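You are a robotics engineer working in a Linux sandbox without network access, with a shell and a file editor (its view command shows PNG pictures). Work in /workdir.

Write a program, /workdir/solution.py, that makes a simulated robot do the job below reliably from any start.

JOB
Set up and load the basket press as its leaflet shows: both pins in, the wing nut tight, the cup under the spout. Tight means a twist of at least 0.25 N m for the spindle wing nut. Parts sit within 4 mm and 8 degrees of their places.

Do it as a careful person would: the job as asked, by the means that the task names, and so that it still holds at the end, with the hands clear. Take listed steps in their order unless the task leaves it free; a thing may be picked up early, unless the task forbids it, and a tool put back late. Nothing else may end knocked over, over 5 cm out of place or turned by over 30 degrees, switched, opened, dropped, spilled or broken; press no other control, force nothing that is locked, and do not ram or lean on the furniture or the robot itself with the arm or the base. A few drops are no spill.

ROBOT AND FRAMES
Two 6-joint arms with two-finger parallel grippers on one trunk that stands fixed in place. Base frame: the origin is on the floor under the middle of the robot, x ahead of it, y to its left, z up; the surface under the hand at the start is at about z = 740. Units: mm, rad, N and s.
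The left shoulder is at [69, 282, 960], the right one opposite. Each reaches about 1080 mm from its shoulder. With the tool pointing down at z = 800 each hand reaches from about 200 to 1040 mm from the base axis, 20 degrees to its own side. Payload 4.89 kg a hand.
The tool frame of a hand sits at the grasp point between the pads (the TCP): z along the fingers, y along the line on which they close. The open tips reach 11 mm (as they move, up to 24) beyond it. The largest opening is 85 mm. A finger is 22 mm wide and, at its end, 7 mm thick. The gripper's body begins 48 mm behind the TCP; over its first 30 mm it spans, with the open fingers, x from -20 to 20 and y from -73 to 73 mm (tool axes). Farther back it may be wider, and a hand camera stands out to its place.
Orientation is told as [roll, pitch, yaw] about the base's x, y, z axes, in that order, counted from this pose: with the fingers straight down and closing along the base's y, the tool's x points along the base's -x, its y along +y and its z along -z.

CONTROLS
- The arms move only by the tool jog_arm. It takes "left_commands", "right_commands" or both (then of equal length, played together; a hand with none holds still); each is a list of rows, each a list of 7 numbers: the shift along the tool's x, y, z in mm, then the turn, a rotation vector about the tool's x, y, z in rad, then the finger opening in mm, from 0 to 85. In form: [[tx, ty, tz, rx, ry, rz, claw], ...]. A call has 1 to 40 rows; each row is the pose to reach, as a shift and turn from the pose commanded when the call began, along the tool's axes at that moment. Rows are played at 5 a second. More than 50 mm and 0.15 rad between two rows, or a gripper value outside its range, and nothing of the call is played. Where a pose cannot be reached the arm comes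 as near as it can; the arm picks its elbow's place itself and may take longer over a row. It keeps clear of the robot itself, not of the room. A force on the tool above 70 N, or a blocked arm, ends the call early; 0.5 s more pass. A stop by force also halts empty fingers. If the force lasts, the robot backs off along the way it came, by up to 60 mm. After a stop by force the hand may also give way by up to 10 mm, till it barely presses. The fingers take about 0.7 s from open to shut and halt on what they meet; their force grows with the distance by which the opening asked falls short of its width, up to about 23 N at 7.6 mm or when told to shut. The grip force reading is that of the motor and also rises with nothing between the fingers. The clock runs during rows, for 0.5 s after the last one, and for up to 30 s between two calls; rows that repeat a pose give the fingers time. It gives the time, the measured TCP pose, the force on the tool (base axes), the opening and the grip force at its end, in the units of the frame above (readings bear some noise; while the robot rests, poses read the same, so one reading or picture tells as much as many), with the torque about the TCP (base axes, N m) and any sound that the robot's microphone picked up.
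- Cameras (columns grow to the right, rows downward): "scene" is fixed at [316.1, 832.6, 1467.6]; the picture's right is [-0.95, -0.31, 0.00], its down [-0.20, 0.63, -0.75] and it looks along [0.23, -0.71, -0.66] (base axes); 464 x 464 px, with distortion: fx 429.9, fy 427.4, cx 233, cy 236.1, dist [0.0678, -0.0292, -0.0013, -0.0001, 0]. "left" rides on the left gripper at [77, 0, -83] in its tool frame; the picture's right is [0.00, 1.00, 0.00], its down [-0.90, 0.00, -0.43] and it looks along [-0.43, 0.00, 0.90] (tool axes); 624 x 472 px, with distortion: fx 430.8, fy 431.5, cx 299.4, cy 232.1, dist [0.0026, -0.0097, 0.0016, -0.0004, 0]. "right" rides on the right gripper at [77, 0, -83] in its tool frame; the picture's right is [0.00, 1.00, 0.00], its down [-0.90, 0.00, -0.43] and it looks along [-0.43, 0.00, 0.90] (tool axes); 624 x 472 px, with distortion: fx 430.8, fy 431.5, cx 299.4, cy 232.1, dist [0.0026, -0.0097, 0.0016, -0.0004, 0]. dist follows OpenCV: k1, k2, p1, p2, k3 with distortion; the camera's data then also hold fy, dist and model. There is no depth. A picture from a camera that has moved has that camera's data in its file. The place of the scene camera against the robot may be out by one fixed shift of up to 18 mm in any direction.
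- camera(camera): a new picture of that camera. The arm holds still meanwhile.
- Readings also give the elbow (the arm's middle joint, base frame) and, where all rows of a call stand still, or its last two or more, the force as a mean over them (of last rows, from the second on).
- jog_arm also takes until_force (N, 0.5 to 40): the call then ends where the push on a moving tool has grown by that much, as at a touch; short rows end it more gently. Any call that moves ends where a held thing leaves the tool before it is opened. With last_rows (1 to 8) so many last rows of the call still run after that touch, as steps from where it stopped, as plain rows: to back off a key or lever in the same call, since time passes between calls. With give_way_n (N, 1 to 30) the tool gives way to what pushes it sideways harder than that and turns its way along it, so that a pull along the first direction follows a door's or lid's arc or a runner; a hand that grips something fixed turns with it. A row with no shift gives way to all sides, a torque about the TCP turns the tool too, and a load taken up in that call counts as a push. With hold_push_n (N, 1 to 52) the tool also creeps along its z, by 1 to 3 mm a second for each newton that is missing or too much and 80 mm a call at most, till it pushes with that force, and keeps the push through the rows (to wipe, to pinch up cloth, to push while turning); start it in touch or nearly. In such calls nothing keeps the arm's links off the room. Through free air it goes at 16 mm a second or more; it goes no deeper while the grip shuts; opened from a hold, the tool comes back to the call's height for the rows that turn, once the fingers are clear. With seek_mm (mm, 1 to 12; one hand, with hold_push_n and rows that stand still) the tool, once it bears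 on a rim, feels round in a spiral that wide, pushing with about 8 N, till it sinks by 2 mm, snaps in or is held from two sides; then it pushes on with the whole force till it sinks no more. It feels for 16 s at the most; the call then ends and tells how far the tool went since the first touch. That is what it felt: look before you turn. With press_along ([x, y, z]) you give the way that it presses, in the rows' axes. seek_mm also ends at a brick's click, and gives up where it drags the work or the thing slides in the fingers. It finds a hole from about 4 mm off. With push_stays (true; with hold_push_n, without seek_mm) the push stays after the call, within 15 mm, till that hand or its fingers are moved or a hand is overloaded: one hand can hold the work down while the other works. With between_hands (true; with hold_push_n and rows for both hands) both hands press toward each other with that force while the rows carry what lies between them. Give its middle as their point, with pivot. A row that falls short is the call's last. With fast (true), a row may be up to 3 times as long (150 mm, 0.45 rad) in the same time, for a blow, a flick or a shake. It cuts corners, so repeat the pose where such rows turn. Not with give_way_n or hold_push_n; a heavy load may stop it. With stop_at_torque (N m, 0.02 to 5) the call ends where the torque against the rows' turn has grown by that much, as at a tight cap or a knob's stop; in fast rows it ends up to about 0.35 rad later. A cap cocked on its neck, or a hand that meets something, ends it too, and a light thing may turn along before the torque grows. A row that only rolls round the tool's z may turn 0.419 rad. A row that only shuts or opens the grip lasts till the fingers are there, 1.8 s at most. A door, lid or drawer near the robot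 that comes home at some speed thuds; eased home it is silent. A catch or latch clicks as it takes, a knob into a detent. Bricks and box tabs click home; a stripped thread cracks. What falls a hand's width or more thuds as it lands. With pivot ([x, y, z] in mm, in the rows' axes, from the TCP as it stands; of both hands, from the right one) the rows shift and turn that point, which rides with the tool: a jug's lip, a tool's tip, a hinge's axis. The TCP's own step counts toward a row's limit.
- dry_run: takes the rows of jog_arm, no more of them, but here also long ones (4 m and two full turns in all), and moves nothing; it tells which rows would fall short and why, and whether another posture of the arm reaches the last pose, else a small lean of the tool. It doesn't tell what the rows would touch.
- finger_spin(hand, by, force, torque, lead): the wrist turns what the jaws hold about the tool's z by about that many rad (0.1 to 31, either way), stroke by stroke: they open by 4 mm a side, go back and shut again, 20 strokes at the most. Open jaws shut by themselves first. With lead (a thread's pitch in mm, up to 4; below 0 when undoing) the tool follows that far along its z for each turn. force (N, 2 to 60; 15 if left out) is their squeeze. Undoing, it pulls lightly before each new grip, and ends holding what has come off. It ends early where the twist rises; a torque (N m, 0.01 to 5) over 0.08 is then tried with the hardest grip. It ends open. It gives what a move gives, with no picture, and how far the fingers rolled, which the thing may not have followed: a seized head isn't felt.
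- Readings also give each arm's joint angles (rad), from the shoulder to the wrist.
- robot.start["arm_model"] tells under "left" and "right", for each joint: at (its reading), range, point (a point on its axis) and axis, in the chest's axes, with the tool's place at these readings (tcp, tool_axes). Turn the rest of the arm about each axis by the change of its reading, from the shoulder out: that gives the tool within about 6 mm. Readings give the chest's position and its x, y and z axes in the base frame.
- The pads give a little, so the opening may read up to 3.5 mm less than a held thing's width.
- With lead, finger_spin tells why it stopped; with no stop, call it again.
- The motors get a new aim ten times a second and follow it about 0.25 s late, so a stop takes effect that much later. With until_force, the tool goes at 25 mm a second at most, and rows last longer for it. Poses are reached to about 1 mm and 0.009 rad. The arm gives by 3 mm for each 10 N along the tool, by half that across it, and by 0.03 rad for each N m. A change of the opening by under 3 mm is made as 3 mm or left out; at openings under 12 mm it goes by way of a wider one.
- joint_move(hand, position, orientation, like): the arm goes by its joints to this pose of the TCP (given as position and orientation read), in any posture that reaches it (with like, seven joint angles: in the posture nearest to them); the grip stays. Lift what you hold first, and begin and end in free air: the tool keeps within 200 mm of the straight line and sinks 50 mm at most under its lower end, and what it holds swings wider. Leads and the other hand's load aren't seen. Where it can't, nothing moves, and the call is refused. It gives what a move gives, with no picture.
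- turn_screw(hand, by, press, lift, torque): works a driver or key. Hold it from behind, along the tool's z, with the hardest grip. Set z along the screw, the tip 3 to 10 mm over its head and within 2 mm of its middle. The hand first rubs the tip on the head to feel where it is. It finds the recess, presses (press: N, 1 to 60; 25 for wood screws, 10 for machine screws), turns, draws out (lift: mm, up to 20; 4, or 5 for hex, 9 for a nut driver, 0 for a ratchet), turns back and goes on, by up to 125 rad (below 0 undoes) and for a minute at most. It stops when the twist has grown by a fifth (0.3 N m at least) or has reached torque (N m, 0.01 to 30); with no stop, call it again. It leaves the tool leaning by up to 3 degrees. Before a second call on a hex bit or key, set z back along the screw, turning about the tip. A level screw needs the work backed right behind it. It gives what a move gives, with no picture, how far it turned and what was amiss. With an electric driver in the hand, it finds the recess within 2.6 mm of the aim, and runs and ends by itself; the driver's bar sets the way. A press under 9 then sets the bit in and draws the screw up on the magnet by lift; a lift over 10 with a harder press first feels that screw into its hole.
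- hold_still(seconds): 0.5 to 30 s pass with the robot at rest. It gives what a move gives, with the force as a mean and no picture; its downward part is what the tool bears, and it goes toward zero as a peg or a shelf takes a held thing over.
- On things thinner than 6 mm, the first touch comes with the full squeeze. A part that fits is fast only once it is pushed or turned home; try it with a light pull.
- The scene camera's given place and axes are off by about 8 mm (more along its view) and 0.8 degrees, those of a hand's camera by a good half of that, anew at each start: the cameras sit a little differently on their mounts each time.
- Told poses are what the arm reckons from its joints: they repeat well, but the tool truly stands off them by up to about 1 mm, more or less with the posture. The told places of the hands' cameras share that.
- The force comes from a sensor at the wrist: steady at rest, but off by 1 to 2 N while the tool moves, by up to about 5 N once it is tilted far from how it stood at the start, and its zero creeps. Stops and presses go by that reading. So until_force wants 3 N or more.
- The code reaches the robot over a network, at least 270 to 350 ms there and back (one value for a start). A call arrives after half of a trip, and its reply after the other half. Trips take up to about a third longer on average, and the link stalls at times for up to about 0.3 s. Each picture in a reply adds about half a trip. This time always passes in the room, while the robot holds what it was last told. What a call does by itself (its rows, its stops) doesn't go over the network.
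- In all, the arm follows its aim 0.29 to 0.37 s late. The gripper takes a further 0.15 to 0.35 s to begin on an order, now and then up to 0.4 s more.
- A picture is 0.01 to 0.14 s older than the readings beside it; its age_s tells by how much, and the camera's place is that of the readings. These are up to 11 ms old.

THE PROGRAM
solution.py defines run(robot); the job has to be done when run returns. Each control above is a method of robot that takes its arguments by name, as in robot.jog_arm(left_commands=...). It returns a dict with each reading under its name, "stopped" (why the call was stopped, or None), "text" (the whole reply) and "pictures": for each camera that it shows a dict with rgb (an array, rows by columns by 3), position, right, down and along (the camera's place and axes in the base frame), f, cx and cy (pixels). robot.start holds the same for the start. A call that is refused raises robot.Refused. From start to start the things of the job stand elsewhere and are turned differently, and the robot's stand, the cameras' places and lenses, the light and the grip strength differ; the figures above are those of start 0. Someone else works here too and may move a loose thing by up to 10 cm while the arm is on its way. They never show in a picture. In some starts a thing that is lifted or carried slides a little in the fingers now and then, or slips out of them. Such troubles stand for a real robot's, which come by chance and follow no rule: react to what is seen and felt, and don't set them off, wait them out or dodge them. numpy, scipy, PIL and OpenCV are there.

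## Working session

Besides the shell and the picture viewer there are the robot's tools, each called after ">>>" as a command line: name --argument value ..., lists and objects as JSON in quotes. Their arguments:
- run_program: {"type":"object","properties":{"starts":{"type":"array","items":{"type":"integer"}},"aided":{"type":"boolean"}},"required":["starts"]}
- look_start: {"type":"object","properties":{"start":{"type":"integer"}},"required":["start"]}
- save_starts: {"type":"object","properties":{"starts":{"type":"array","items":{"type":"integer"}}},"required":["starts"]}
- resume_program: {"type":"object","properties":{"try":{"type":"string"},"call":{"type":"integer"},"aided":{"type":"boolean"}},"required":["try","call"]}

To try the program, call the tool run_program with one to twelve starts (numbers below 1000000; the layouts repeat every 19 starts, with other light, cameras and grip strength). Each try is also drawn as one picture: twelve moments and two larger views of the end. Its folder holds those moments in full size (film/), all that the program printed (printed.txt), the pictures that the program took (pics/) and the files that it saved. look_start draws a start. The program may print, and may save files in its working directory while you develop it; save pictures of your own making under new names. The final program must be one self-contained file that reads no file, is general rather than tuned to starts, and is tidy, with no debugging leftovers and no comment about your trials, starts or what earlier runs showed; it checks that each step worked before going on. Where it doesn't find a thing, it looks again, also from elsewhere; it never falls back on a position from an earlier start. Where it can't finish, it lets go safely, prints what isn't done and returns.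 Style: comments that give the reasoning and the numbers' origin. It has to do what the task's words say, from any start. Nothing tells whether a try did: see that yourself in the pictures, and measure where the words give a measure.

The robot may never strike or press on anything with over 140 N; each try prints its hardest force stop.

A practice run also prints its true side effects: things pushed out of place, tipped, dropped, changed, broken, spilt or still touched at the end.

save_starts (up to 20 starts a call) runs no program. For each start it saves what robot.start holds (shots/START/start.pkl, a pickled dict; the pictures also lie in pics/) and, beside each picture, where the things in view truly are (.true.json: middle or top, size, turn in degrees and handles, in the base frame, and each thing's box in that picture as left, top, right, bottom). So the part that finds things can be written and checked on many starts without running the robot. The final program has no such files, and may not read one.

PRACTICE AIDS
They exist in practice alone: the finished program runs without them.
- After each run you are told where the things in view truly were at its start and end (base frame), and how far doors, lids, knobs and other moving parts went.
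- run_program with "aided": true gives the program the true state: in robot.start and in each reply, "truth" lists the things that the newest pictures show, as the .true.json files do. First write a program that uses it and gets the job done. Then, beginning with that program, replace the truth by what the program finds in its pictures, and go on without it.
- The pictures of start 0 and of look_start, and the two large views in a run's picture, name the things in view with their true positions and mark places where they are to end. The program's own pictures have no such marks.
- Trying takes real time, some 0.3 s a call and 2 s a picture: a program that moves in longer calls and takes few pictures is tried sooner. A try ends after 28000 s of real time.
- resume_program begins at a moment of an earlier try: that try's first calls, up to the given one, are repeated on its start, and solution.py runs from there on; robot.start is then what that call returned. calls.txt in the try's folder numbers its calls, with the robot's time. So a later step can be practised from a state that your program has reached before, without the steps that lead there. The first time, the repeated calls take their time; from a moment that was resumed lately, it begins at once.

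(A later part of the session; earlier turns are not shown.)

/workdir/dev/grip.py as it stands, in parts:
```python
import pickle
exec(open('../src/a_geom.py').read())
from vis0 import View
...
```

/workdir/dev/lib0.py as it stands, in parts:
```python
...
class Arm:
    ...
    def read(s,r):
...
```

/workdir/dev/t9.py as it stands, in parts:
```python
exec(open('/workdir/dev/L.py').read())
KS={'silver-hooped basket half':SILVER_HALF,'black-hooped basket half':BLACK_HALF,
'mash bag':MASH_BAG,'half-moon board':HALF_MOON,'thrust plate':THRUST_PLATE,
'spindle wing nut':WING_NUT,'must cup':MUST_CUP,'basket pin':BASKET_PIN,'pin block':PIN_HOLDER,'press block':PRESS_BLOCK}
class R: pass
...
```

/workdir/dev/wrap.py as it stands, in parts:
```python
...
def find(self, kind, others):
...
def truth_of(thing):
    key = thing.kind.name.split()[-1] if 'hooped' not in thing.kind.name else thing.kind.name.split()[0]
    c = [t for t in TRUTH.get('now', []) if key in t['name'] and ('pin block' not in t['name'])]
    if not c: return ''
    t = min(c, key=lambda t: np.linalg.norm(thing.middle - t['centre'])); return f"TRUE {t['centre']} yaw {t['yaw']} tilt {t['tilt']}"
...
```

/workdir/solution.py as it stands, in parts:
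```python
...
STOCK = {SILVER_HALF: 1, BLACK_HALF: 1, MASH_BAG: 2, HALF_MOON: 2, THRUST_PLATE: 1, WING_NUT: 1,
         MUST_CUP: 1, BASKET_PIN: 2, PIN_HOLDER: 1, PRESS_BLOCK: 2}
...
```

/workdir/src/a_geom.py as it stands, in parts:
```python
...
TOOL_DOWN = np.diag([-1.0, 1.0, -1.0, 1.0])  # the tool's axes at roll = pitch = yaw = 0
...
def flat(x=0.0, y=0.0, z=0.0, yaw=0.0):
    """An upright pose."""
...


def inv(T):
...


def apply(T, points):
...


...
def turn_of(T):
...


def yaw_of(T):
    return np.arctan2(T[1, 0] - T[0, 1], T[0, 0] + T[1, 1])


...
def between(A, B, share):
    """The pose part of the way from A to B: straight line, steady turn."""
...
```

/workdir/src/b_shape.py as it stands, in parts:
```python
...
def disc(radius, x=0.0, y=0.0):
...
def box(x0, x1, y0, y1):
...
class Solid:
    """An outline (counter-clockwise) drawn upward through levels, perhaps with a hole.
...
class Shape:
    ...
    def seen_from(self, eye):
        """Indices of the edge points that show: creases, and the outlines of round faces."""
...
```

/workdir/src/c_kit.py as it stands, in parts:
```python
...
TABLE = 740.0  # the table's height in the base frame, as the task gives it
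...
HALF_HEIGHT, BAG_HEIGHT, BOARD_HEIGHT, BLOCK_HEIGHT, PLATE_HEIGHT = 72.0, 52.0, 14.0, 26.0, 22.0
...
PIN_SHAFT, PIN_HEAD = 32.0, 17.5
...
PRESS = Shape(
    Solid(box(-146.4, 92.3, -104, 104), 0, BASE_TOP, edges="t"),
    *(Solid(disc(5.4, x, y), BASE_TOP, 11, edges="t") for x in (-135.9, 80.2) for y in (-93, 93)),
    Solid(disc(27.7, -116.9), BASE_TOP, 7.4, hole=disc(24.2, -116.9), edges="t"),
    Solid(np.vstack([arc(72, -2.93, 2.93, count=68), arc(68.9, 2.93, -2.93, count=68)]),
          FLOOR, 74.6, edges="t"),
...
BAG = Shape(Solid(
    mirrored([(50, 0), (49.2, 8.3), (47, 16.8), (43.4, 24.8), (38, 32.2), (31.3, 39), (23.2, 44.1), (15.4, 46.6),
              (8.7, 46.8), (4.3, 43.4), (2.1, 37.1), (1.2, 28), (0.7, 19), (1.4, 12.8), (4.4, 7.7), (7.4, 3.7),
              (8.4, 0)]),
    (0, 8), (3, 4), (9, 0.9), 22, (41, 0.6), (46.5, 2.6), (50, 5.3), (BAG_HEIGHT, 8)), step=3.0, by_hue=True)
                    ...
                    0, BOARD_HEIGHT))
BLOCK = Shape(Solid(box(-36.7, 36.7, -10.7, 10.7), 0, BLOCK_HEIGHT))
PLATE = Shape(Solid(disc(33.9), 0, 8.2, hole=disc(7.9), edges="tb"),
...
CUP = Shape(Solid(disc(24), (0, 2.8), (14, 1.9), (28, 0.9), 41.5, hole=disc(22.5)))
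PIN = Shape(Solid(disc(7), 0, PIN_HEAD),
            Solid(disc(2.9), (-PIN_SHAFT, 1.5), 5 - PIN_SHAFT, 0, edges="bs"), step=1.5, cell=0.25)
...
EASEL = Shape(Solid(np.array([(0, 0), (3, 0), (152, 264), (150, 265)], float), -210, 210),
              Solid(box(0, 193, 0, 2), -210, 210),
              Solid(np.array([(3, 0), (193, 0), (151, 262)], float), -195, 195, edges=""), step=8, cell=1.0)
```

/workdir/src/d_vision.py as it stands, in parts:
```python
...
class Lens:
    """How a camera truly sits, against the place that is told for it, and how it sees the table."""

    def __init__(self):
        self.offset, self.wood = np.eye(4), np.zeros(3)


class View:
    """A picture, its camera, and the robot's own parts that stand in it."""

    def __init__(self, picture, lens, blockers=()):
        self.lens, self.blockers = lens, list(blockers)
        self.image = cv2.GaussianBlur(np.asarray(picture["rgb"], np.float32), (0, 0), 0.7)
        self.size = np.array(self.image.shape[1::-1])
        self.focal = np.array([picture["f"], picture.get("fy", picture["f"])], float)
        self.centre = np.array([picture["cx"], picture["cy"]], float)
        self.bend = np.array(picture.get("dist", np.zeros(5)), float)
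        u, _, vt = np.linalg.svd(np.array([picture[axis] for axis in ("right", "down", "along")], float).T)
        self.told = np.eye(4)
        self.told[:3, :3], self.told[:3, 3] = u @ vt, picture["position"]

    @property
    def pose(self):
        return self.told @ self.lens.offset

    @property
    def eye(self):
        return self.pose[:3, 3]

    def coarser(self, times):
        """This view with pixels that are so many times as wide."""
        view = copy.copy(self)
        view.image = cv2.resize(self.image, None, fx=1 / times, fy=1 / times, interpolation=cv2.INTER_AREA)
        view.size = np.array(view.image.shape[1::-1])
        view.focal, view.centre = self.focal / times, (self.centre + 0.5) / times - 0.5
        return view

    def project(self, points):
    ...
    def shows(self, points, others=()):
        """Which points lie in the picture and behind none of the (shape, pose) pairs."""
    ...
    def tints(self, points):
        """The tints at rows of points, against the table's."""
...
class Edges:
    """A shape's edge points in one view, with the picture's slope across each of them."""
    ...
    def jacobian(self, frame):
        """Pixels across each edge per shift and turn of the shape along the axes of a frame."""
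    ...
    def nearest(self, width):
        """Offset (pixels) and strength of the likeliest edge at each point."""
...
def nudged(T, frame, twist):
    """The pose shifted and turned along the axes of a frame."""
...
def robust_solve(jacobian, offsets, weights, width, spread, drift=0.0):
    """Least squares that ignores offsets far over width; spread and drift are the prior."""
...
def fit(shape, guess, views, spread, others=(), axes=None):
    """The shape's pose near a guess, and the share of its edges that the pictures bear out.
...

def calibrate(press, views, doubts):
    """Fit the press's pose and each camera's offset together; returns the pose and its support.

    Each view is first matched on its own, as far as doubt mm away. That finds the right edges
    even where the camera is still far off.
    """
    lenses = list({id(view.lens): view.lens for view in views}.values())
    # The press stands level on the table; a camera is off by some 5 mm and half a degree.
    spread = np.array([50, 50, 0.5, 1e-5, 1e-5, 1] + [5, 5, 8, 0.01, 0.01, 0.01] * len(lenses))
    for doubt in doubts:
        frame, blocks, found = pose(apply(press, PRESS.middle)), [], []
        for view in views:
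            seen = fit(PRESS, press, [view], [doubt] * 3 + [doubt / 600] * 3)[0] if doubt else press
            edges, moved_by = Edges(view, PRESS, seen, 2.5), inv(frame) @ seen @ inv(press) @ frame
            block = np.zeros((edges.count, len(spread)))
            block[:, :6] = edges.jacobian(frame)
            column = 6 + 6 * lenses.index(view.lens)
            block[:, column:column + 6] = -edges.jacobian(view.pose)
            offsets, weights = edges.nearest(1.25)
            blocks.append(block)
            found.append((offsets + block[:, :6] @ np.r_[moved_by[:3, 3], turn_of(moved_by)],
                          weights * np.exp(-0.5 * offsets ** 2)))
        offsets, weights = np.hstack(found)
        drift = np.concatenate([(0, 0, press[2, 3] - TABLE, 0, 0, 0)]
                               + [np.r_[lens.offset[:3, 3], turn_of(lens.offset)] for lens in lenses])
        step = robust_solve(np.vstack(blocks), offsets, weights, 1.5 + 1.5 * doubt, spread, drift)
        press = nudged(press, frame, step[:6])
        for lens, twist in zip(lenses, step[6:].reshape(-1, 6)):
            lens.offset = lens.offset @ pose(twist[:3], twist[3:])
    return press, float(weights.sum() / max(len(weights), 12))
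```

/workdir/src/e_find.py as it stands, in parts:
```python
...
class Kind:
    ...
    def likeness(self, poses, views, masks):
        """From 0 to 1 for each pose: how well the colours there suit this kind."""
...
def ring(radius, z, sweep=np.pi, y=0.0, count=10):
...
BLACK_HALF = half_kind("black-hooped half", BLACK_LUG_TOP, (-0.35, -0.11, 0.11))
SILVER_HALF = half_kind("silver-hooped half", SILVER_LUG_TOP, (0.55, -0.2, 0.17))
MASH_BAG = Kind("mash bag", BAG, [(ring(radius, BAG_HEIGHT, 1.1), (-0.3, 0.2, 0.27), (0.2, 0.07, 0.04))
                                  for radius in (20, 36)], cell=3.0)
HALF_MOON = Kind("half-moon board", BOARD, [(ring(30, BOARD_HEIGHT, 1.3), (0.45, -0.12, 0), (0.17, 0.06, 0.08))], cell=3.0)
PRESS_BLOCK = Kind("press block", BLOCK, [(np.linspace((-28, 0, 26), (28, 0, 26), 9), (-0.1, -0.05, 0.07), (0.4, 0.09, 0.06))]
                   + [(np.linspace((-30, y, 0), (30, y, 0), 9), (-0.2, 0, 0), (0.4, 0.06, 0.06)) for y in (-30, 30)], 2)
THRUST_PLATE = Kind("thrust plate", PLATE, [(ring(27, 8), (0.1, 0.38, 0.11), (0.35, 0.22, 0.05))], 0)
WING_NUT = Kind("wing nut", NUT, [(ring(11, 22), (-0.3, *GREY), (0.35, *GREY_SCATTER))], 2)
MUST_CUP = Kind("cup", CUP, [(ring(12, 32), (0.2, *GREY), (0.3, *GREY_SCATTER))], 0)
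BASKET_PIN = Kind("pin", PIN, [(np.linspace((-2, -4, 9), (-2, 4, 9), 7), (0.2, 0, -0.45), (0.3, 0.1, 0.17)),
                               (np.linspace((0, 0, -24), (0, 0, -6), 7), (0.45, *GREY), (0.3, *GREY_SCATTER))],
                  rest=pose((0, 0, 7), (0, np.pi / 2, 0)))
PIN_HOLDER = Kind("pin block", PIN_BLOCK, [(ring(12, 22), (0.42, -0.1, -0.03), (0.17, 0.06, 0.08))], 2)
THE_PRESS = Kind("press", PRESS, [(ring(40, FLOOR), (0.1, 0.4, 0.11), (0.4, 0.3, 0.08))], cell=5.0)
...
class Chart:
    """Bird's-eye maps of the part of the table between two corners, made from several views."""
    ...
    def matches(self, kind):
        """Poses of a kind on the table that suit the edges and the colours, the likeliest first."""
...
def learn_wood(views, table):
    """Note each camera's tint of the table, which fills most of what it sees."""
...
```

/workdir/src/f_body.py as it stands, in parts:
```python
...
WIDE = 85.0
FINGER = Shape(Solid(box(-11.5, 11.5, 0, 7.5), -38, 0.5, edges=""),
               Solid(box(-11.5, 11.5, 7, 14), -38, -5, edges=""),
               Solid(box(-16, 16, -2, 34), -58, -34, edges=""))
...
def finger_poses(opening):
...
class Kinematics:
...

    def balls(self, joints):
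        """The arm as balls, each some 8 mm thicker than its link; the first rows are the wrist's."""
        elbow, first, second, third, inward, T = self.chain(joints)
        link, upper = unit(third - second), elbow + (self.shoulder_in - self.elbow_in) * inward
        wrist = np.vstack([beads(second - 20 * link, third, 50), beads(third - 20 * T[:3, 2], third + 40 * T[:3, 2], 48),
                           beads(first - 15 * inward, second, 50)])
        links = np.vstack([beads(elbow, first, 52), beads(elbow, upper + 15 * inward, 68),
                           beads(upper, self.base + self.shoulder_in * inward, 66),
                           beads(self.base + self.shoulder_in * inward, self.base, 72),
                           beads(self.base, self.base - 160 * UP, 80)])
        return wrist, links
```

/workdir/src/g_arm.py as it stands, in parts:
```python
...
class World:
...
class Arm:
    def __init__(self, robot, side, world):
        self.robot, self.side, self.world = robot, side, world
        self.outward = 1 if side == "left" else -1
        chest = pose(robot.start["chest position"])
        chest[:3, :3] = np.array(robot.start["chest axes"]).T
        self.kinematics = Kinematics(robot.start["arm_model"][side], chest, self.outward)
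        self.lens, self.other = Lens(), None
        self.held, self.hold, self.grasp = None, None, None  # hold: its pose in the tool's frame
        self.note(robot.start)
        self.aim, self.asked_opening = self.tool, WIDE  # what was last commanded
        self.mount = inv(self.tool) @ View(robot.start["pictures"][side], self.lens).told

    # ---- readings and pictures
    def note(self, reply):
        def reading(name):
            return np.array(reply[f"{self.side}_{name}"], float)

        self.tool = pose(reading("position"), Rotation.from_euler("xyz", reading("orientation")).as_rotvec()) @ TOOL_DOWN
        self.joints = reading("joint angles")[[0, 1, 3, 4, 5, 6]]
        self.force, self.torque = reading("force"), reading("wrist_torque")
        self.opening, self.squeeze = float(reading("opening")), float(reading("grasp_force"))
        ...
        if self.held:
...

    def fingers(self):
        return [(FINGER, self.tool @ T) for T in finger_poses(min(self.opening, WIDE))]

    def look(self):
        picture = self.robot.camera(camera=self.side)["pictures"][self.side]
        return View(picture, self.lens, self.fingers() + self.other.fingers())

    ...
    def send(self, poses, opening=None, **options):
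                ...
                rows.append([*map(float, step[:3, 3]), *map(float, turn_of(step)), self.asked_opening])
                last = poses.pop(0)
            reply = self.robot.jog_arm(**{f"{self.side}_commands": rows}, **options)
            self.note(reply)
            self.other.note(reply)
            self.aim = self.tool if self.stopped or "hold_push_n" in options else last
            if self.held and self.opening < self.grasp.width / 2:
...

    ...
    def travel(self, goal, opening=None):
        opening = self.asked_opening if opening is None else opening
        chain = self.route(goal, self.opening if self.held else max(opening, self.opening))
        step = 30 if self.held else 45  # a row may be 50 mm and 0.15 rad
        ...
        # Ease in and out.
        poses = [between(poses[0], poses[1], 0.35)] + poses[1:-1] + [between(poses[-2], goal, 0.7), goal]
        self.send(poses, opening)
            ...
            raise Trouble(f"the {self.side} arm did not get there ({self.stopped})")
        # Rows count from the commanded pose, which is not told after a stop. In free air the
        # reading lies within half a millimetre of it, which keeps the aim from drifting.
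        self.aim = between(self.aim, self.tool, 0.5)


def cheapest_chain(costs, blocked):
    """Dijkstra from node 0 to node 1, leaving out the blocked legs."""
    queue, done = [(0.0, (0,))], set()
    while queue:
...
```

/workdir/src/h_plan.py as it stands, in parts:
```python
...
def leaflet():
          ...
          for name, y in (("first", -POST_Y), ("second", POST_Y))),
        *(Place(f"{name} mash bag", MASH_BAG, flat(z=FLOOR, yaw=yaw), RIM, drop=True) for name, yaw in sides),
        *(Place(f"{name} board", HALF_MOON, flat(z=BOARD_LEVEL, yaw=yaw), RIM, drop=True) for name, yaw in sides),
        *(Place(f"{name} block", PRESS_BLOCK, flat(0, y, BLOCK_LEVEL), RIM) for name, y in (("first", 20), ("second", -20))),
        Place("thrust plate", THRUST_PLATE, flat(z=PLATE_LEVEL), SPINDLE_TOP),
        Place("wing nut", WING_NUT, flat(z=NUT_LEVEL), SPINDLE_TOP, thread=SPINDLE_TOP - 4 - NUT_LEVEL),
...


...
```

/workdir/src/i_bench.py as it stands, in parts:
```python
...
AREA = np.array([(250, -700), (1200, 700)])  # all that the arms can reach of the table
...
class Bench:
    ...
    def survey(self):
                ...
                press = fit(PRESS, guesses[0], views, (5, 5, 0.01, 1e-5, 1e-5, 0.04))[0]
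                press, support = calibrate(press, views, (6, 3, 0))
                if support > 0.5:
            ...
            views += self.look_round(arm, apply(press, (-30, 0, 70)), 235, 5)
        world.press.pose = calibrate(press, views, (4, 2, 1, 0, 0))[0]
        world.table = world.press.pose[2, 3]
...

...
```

```bash
cd /workdir && python - <<'EOF'
def sub(p,a,b,n=1):
    s=open(p).read(); assert a in s,(p,a); open(p,'w').write(s.replace(a,b,n))
V='src/d_vision.py'
sub(V,'''    """How a camera truly sits, against the place that is told for it, and how it sees the table."""

    def __init__(self):
        self.offset, self.wood = np.eye(4), np.zeros(3)
''','''    """What a hand's told poses are off by, and how its camera sees the table.

    offset: how the camera truly sits on its mount. zeros: what each joint's reading is off by.
    """

    def __init__(self):
        self.offset, self.zeros, self.wood = np.eye(4), np.zeros(6), np.zeros(3)

    def correction(self, screws):
        """From told to true poses, in a posture whose joints move the hand by these screws."""
        twist = screws @ self.zeros
        return pose(twist[:3], twist[3:])
''')
sub(V,'''    def __init__(self, picture, lens, blockers=()):
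        self.lens, self.blockers = lens, list(blockers)
''','''    def __init__(self, picture, lens, screws, blockers=()):
        self.lens, self.screws, self.blockers = lens, screws, list(blockers)
''')
sub(V,"        return self.told @ self.lens.offset","        return self.lens.correction(self.screws) @ self.told @ self.lens.offset")
s=open(V).read(); i=s.index('def calibrate(')
s=s[:i]+'''def calibrate(press, views, doubts):
    """Fit the press's pose and each hand's errors together; returns the pose and its support.

    Each view is first matched on its own, as far as doubt mm away. That finds the right edges
    even while the camera is still far off.
    """
    lenses = list(dict.fromkeys(view.lens for view in views))
    # The press stands level on the table. A camera is off by some 5 mm and half a degree, and
    # a joint by the 1.5 mrad that make a millimetre at the tool.
    spread = np.array([50, 50, 0.3, 1e-5, 1e-5, 1] + ([5, 5, 8] + [0.01] * 3 + [0.0015] * 6) * len(lenses))
    for doubt in doubts:
        frame, blocks, found = pose(apply(press, PRESS.middle)), [], []
        for view in views:
            seen = fit(PRESS, press, [view], [doubt] * 3 + [doubt / 600] * 3)[0] if doubt else press
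            edges, slip = Edges(view, PRESS, seen, 2.5), inv(frame) @ seen @ inv(press) @ frame
            block = np.zeros((edges.count, len(spread)))
            block[:, :6] = edges.jacobian(frame)
            column = 6 + 12 * lenses.index(view.lens)
            block[:, column:column + 12] = -np.c_[edges.jacobian(view.pose), edges.jacobian(np.eye(4)) @ view.screws]
            offsets, weights = edges.nearest(1.25)
            blocks.append(block)
            found.append((offsets + block[:, :6] @ twist_of(slip), weights * np.exp(-0.5 * offsets ** 2)))
        offsets, weights = np.hstack(found)
        drift = np.concatenate([(0, 0, press[2, 3] - TABLE, 0, 0, 0)]
                               + [np.r_[twist_of(lens.offset), lens.zeros] for lens in lenses])
        step = robust_solve(np.vstack(blocks), offsets, weights, 1.5 + 1.5 * doubt, spread, drift)
        press = nudged(press, frame, step[:6])
        for lens, change in zip(lenses, step[6:].reshape(-1, 12)):
            lens.offset, lens.zeros = lens.offset @ pose(change[:3], change[3:6]), lens.zeros + change[6:]
    return press, float(weights.sum() / max(len(weights), 12))


'''
open(V,'w').write(s)
sub('src/a_geom.py','''def yaw_of(T):''','''def twist_of(T):
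    return np.r_[T[:3, 3], turn_of(T)]


def yaw_of(T):''')
sub('src/f_body.py','''    def balls(self, joints):''','''    def screws(self, joints):
        """How each joint shifts and turns the hand, per rad: one column a joint, in the base frame."""
        back = inv(self.tool(joints))
        return np.transpose([twist_of(self.tool(joints + step) @ back) for step in 1e-4 * np.eye(6)]) / 1e-4

    def balls(self, joints):''')
A='src/g_arm.py'
sub(A,'''        self.note(robot.start)
        self.aim, self.asked_opening = self.tool, WIDE  # what was last commanded
        self.mount = inv(self.tool) @ View(robot.start["pictures"][side], self.lens).told
''','''        self.note(robot.start)
        self.told_aim, self.asked_opening = self.told, WIDE  # what was last commanded
        self.mount = inv(self.told) @ View(robot.start["pictures"][side], self.lens, self.screws).told
''')
sub(A,'''        self.tool = pose(reading("position"), Rotation.from_euler("xyz", reading("orientation")).as_rotvec()) @ TOOL_DOWN
        self.joints = reading("joint angles")[[0, 1, 3, 4, 5, 6]]
''','''        self.told = pose(reading("position"), Rotation.from_euler("xyz", reading("orientation")).as_rotvec()) @ TOOL_DOWN
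        self.joints = reading("joint angles")[[0, 1, 3, 4, 5, 6]]
        self.screws = self.kinematics.screws(self.joints)
''')
sub(A,'''    def fingers(self):''','''    @property
    def tool(self):
        return self.lens.correction(self.screws) @ self.told

    @property
    def aim(self):
        return self.lens.correction(self.screws) @ self.told_aim

    def fingers(self):''')
sub(A,"View(picture, self.lens, self.fingers()","View(picture, self.lens, self.screws, self.fingers()")
sub(A,'''                last = poses.pop(0)
''','''                last = self.told_aim @ step
                poses.pop(0)
''')
sub(A,'''            self.aim = self.tool if self.stopped or "hold_push_n" in options else last''','''            self.told_aim = self.told if self.stopped or "hold_push_n" in options else last''')
sub(A,'''        opening = self.asked_opening if opening is None else opening
        chain''','''        # Rows count from the commanded pose, which is not told after a stop. In free air the
        # reading stands for it.
        self.told_aim = self.told
        opening = self.asked_opening if opening is None else opening
        chain''')
sub(A,"[between(poses[-2], goal, 0.7), goal]","[between(poses[-2], goal, 0.7), goal, goal]")
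s=open(A).read(); i=s.index("        # Rows count from the commanded pose, which is not told after a stop. In free air the\n        # reading lies"); j=s.index("\n\ndef cheapest_chain")
open(A,'w').write(s[:i]+"        self.told_aim = self.told\n"+s[j:])
B='src/i_bench.py'
sub(B,"calibrate(press, views, (6, 3, 0))","calibrate(press, views, (6, 3, 1.5))")
sub(B,"(4, 2, 1, 0, 0)","(4, 2, 1, 0)")
K='src/c_kit.py'
sub(K,"BLOCK = Shape(Solid(box(-36.7, 36.7, -10.7, 10.7), 0, BLOCK_HEIGHT))","BLOCK = Shape(Solid(box(-36.2, 36.2, -10.4, 10.4), 0.3, BLOCK_HEIGHT - 0.3))")
sub(K,"PIN = Shape(Solid(disc(7), 0, PIN_HEAD),","PIN = Shape(Solid(disc(6.9), 0.3, PIN_HEAD - 0.8, (PIN_HEAD - 0.2, 0.45)),")
EOF
cat > dev/L.py <<'EOF'
# load the sources into one namespace, plus helpers for offline work
import pickle,glob,json,sys,time,os
for _f in sorted(glob.glob('/workdir/src/[a-z]_*.py')): exec(compile(open(_f).read(),_f,'exec'))
np.set_printoptions(precision=2,suppress=True,linewidth=170)
Z66=np.zeros((6,6))
def load_survey(n):
    L=pickle.load(open(f'/workdir/dev/surv/{n}.pkl','rb'))
    lens={s:Lens() for s in('left','right','scene')}
    views=[View(l['pic'],lens[l['side']],Z66,[(FINGER,l['tool']@T) for T in finger_poses(85)] if 'tool' in l else []) for l in L]
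    truth={}
    for f in glob.glob(f'/workdir/shots/{n}/pics/*.true.json'):
        for t in json.load(open(f))['things']: truth[(t['name'],tuple(t['centre']))]=t
    for l in L:
        for t in l['truth'] or []: truth[(t['name'],tuple(t['centre']))]=t
    return views,lens,list(truth.values())
def draw(view,items,scale=1):
    im=cv2.resize(np.clip(view.image,0,255).astype(np.uint8)[...,::-1],None,fx=scale,fy=scale,interpolation=cv2.INTER_CUBIC).copy()
    for shape,T in items:
        idx=shape.seen_from(apply(inv(T),view.eye))
        for p in view.project(apply(T,shape.points[idx])):
            if abs(p).max()<5000: cv2.circle(im,tuple(np.rint((p+.5)*scale-.5).astype(int).tolist()),0 if scale<2 else 1,(0,255,0),-1)
    return im
def tile(ims,cols,out='/workdir/view/a.png',scale=1):
    h=max(i.shape[0] for i in ims); w=max(i.shape[1] for i in ims)
    M=np.zeros((-(-len(ims)//cols)*h,cols*w,3),np.uint8)
    for k,i in enumerate(ims): r,c=divmod(k,cols); M[r*h:r*h+i.shape[0],c*w:c*w+i.shape[1]]=i
    if scale!=1: M=cv2.resize(M,None,fx=scale,fy=scale,interpolation=cv2.INTER_AREA)
    cv2.imwrite(out,M)
def calibrated_survey(n):
    views,lens,truth=load_survey(n)
    P,offs=pickle.load(open('/workdir/dev/surv/cal.pkl','rb'))[n]
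    for k in lens: lens[k].offset=offs[k]
    return views,lens,truth,P
def true_pose(t):
    x,y,z=t['centre']; a=np.radians(t['yaw']); n=t['name']
    if 'half' in n and 'board' not in n: return flat(x,y,740,a+np.pi/2)@flat(-26)
    if 'bag' in n: return flat(x,y,740,a+np.pi/2)@flat(-25.5)
    if 'board' in n: return flat(x,y,740,a+np.pi/2)@flat(-25.5)
    if n=='press block': return flat(x,y,740,a-np.pi/2)
    if n=='basket pin': return flat(x,y,z,a-np.pi/2)@pose(turn=(0,np.pi/2,0))@flat(z=7)
    return flat(x,y,740,a)
class _R: pass
def run_views(name,fresh=False):
    """Every picture of a run as a View (with .call .truth .side .tool .opening), the arms, and the press pose."""
    s,L=pickle.load(open(f'/workdir/runs/{name}/log.pkl','rb')); r=_R(); r.start=s; w=World(740.)
    arms={k:Arm(r,k,w) for k in('left','right')}; arms['left'].other,arms['right'].other=arms['right'],arms['left']
    out=[]
    for i,(n,k,rep) in enumerate(L):
        if n=='camera':
            a=arms[k['camera']]; v=View(rep['pictures'][a.side],a.lens,a.screws,a.fingers()+a.other.fingers())
            v.call,v.truth,v.side,v.told_tool,v.opening=i+1,rep.get('truth'),a.side,a.told,a.opening; out.append(v)
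        else:
            for a in arms.values(): a.note(rep)
    f=f'/workdir/runs/{name}/cal.pkl'
    if fresh or not os.path.exists(f):
        V=out[:22]; learn_wood(V[:12],740); P=Chart(V[:12],*AREA,740).matches(THE_PRESS)[0]; P=fit(PRESS,P,V[:12],(5,5,0.01,1e-5,1e-5,0.04))[0]
        P,s1=calibrate(P,V[:12],(6,3,1.5)); P,s2=calibrate(P,V,(4,2,1,0)); pickle.dump((P,s1,s2,[vars(a.lens) for a in arms.values()]),open(f,'wb'))
    P,s1,s2,ls=pickle.load(open(f,'rb'))
    for a,l in zip(arms.values(),ls): vars(a.lens).update(l)
    for v in out: v.tool=v.lens.correction(v.screws)@v.told_tool
    return out,arms,P,(s1,s2)
EOF
cat > dev/c5.py <<'EOF'
exec(open('/workdir/dev/L.py').read())
for n in sys.argv[1:]:
    V,arms,P,s=run_views(f'015_start{n}',True)
    R=np.array([fit(PRESS,P,[v],(2,2,2,1e-5,1e-5,0.004))[0][:3,3]-P[:3,3] for v in V[12:22]])
    print(n,np.round(s,2),P[:3,3],[np.r_[a.lens.offset[:3,3],1000*a.lens.zeros].round(1) for a in arms.values()],'rms',np.sqrt((R**2).mean(0)),flush=True)
EOF
export OMP_NUM_THREADS=1; (python dev/c5.py 19 20 21 22 23 24 > /tmp/a.txt &  python dev/c5.py 25 26 27 28 29 30 > /tmp/b.txt; wait); cat /tmp/a.txt /tmp/b.txt | sed 's/array//g; s/  */ /g'
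```

```text
19 [0.82 0.81] [634.64 59.78 740.14] [([-3.4, -1.1, -0.8, -0.9, -0.4, 0. , 1.1, -0.1, 0. ]), ([-2.2, -3.5, 1.5, -0.1, 1.1, -1.2, -0.6, 0.1, 0. ])] rms [0.09 0.11 0.11]
20 [0.81 0.79] [635.74 -39.63 740.16] [([-0.5, 4.5, 11.1, -1.1, -1. , 0.3, -0. , -1.2, 0.1]), ([ 4.4, 4.9, -5.4, -0.9, 0.1, -1.4, -0.7, 1.4, -0.4])] rms [0.09 0.14 0.12]
21 [0.81 0.8 ] [763.91 -60.43 739.83] [([ 5.7, -6. , 2.4, 2.1, -0.3, 0.5, -1.3, 1. , 0.1]), ([-2.8, -3.2, -2.4, -0.4, 1.9, 0.2, -0.9, -1.1, 0.1])] rms [0.08 0.09 0.15]
22 [0.78 0.77] [635.01 109.42 740.09] [([ 6.3, 3.6, -3.3, 0.1, -1.4, 1. , 0.4, -0.9, 0. ]), ([ 1. , 2.9, -7.9, 0.9, 0.7, 0. , 0.3, 1.4, -0.1])] rms [0.06 0.05 0.11]
23 [0.82 0.81] [634.5 9.73 740.19] [([ 0.8, -1.6, 4.8, 0.5, -2.6, 0.8, -1.1, 0.2, 0.2]), ([ 3.5, 2.3, 1.2, 0.8, 1. , -1.9, 0.8, 0.2, 0.1])] rms [0.11 0.06 0.12]
24 [0.85 0.84] [836.47 -38.88 740.19] [([-3.6, -2.4, 5.2, -2.6, -0.6, -1.2, 0.5, -0.3, -0. ]), ([-1.8, -1.7, -0.3, 0.2, 0. , -1.2, 2.6, -0.5, 0.1])] rms [0.1 0.07 0.12]
25 [0.82 0.81] [635.36 10.29 740.16] [([-1.3, -1.9, 1. , -0.5, -1.1, 0.8, 0.5, 0.1, 0.1]), ([ -0.3, 4.7, -13.4, -1.1, -0.2, 1.2, 1.4, 0.3, -0.1])] rms [0.09 0.09 0.17]
26 [0.81 0.78] [635.36 60.03 740.05] [([ 5.7, 0.1, -1.7, -0.8, 0.4, 0.3, -0.8, 0.3, -0. ]), ([-2.6, -1.5, 8.7, 1.1, 0.4, 0.6, 0.4, 0.3, -0.1])] rms [0.07 0.05 0.14]
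27 [0.88 0.84] [634.88 109.62 739.92] [([ 4.1, 1.7, 13.7, 0.8, -0.7, 0.4, -0.4, -1. , 0. ]), ([ 1. , 0.8, -10.6, -1.3, 0.8, -1. , -1.7, 1.6, 0.1])] rms [0.14 0.15 0.19]
28 [0.75 0.74] [635.07 109.93 739.83] [([-0.2, -0. , -3.2, 1.3, -1.1, 0.7, 0.3, -0. , 0. ]), ([-2.8, 5.9, 5.8, -1.6, 0.4, 1.2, 0.9, 0.4, -0.1])] rms [0.06 0.12 0.19]
29 [0.78 0.78] [685.32 10.66 740.22] [([ 4.5, 8.4, 2.4, -0.7, -0.8, 0.4, 1.1, 1.6, -0.1]), ([ 0.8, -5.7, 4.5, -0.1, -1.8, 2.4, 1.2, 2. , -0. ])] rms [0.07 0.11 0.1 ]
30 [0.88 0.84] [735.53 60.02 740.19] [([ 0.5, -0.8, 2.7, -0.6, -0.5, 0.5, -0.8, -0.8, -0.1]), ([-2.2, -2.2, 11.9, -0.9, 0.6, -0.1, -0. , 0.8, -0. ])] rms [0.11 0.1 0.18]
```

```bash
cd /workdir && cat > dev/f1.py <<'EOF'
exec(open('/workdir/dev/L.py').read())
KS={'silver-hooped basket half':SILVER_HALF,'black-hooped basket half':BLACK_HALF,'mash bag':MASH_BAG,'half-moon board':HALF_MOON,'thrust plate':THRUST_PLATE,
'spindle wing nut':WING_NUT,'must cup':MUST_CUP,'basket pin':BASKET_PIN,'pin block':PIN_HOLDER,'press block':PRESS_BLOCK}
for n in sys.argv[1:]:
    V,arms,P,s=run_views(f'015_start{n}'); V=V[:22]
    S=pickle.load(open(f'runs/015_start{n}/state0.pkl','rb')); E=[(EASEL,t[1]) for t in S['things'] if t[0]=='E']
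    truth={(t['name'],tuple(t['centre'])):t for v in V for t in v.truth}
    ch=Chart(V,*AREA,P[2,3],E); others=[(PRESS,P)]+E; line=n+':'
    for kind,count in STOCK.items():
        tr=[t for t in truth.values() if KS.get(t['name']) is kind]; r=ch.find(kind,others); line+=' |'+kind.name.split()[-1][:4]
        for q,T in r[:count+1]:
            ok=any(np.linalg.norm(apply(T,kind.shape.middle)-t['centre'])<6 for t in tr); line+=f" {q:.2f}{'' if ok else 'x'}"
        others+=[(kind.shape,T) for q,T in r[:count] if q>0.2]
    print(line,flush=True)
EOF
export OMP_NUM_THREADS=1; (python dev/f1.py 19 20 21 22 23 24 > /tmp/a.txt &  python dev/f1.py 25 26 27 28 29 30 > /tmp/b.txt; wait); cat /tmp/a.txt /tmp/b.txt
```

```text
19: |half 0.64 0.16x |half 0.64 |bag 0.39 0.33 |boar 0.75 0.72 0.30x |plat 0.66 0.35x |nut 0.59 0.35x |cup 0.58 |pin 0.57 0.51 0.15x |bloc 0.69 |bloc 0.60 0.51 0.34x
20: |half 0.63 0.16x |half 0.56 |bag 0.42 0.28 |boar 0.74 0.57 0.27x |plat 0.58 0.35x |nut 0.63 0.35x |cup 0.59 0.19x |pin 0.46 0.41 0.26x |bloc 0.65 |bloc 0.60 0.50 0.31x
21: |half 0.62 |half 0.61 0.13x |bag 0.35 0.27 0.05x |boar 0.70 0.68 0.35x |plat 0.49 0.38x |nut 0.59 0.33x |cup 0.55 |pin 0.51 0.48 0.29x |bloc 0.64 |bloc 0.71 0.60 0.42x
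22: |half 0.59 |half 0.52 0.15x |bag 0.36 0.29 |boar 0.69 0.67 0.29x |plat 0.64 |nut 0.54 0.35x |cup 0.51 |pin 0.53 0.50 0.30x |bloc 0.68 |bloc 0.61 0.59 0.35x
23: |half 0.60 |half 0.59 |bag 0.39 0.35 |boar 0.73 0.72 0.28x |plat 0.51 0.36x |nut 0.71 0.32x |cup 0.56 |pin 0.54 0.51 0.31x |bloc 0.64 |bloc 0.70 0.57 0.35x
24: |half 0.60 0.24x |half 0.63 0.16x |bag 0.37 0.30 |boar 0.67 0.56 0.38x |plat 0.60 0.36x |nut 0.58 0.29x |cup 0.50 0.36x |pin 0.50 0.44 0.38x |bloc 0.64 |bloc 0.71 0.68 0.42x
25: |half 0.64 |half 0.56 0.15x |bag 0.43 0.38 |boar 0.71 0.59 0.30x |plat 0.60 0.37x |nut 0.63 0.32x |cup 0.66 |pin 0.51 0.42 0.38x |bloc 0.62 |bloc 0.54 0.48 0.33x
26: |half 0.61 |half 0.56 0.14x |bag 0.35 |boar 0.69 0.63 0.25x |plat 0.53 0.39x |nut 0.55 0.34x |cup 0.59 |pin 0.49 0.45 0.19x |bloc 0.66 |bloc 0.64 0.60 0.37x
27: |half 0.66 0.20x |half 0.64 0.13x |bag 0.49 0.41 |boar 0.71 0.66 0.31x |plat 0.52 0.30x |nut 0.61 0.31x |cup 0.56 |pin 0.55 0.48 0.31x |bloc 0.66 |bloc 0.68 0.62 0.38x
28: |half 0.56 |half 0.48 0.14x |bag 0.31 0.26 |boar 0.66 0.62 0.26x |plat 0.59 0.28x |nut 0.55 0.33x |cup 0.53 |pin 0.50 0.47 0.22x |bloc 0.69 |bloc 0.58 0.54 0.35x
29: |half 0.63 0.18x |half 0.55 0.13x |bag 0.41 0.34 |boar 0.69 0.64 0.26x |plat 0.58 0.36x |nut 0.53 0.30x |cup 0.60 |pin 0.57 0.49 |bloc 0.68 |bloc 0.64 0.63 0.36x
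30: |half 0.70 |half 0.62 |bag 0.44 0.35 |boar 0.73 0.73 0.28x |plat 0.62 0.37x |nut 0.66 0.36x |cup 0.66 |pin 0.56 0.50 0.34x |bloc 0.73 |bloc 0.67 0.64 0.42x
```

```bash
cd /workdir && cat > dev/f2.py <<'EOF'
exec(open('/workdir/dev/L.py').read())
ims=[]
for n in ('26','28'):
    V,arms,P,s=run_views(f'015_start{n}'); V=V[:22]
    truth={(t['name'],tuple(t['centre'])):t for v in V for t in v.truth}
    ch=Chart(V,*AREA,P[2,3],[])
    print([ (apply(T,BAG.middle).round(),round(np.degrees(yaw_of(T)))) for T in ch.matches(MASH_BAG)[:12]])
    for t in truth.values():
        if t['name']=='mash bag':
            T=true_pose(t); T2,s=fit(BAG,T,V,(2,2,.01,1e-5,1e-5,.05)); print(t['centre'],round(np.degrees(yaw_of(T))),s,MASH_BAG.likeness([T],V,ch.masks))
            vs=[v for v in V if v.shows(apply(T,[BAG.middle]))[0]][:4]
            for v in vs:
                x,y=v.project(apply(T,BAG.middle)).astype(int); im=cv2.copyMakeBorder(draw(v,[(BAG,T2)],3),300,300,300,300,0); ims.append(im[3*y+100:3*y+500,3*x+100:3*x+500])
                print('   ',v.call,np.median(v.tints(apply(T,ring(28,52,1.1))[None])[0],0), fit(BAG,T,[v],(2,2,.01,1e-5,1e-5,.05))[1])
tile(ims,5,scale=0.8)
EOF
python dev/f2.py | sed 's/array//g; s/  */ /g'
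```

```text
[(([410., 326., 766.]), 7), (([410., 320., 766.]), 7), (([413., 311., 766.]), 14), (([407., 332., 766.]), 0), (([402., 316., 766.]), -170), (([405., 310., 766.]), -170), (([404., 328., 766.]), -156), (([404., 337., 766.]), -156), (([408., 303., 766.]), -177), (([411., 297., 766.]), -177), (([396., 330., 766.]), -177)]
[417.0, 171.0, 766.0] 30 0.3888727561981853 [0.48]
 3 [-0.65 0.21 0.27] 0.4013257821705566
 5 [-0.23 0.22 0.3 ] 0.4885259160027483
 7 [-0.21 0.19 0.27] 0.4543676122942022
 18 [-0.34 0.17 0.25] 0.5518677970898376
[410.0, 327.0, 766.0] 5 0.3956312303167632 [0.81]
 3 [-0.39 0.23 0.29] 0.4133699438995355
 5 [-0.29 0.22 0.28] 0.404226170332632
 7 [-0.14 0.17 0.26] 0.38980334115899734
 43 [-0.63 0.24 0.28] 0.5290397331178833
[(([539., 467., 766.]), 0), (([544., 461., 766.]), -20), (([545., 455., 766.]), -14), (([535., 450., 766.]), 163), (([542., 482., 766.]), -7), (([539., 446., 766.]), 0), (([529., 468., 766.]), 163), (([537., 481., 766.]), 177), (([541., 490., 766.]), -163), (([567., 282., 766.]), 149), (([581., 305., 766.]), -14)]
[579.0, 302.0, 766.0] -30 0.3425007441058008 [0.51]
 5 [-0.35 0.2 0.29] 0.34569794276068094
 7 [-0.27 0.19 0.28] 0.29500924547125096
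 13 [-0.46 0.19 0.28] 0.38830985587006156
 28 [0.15 0.02 0.22] 0.3068266849010913
[540.0, 466.0, 766.0] -4 0.3428630635135359 [0.83]
 3 [-0.29 0.23 0.3 ] 0.332339735598787
 5 [-0.36 0.16 0.27] 0.3585849858295645
 13 [-0.43 0.23 0.3 ] 0.3603476251157218
```

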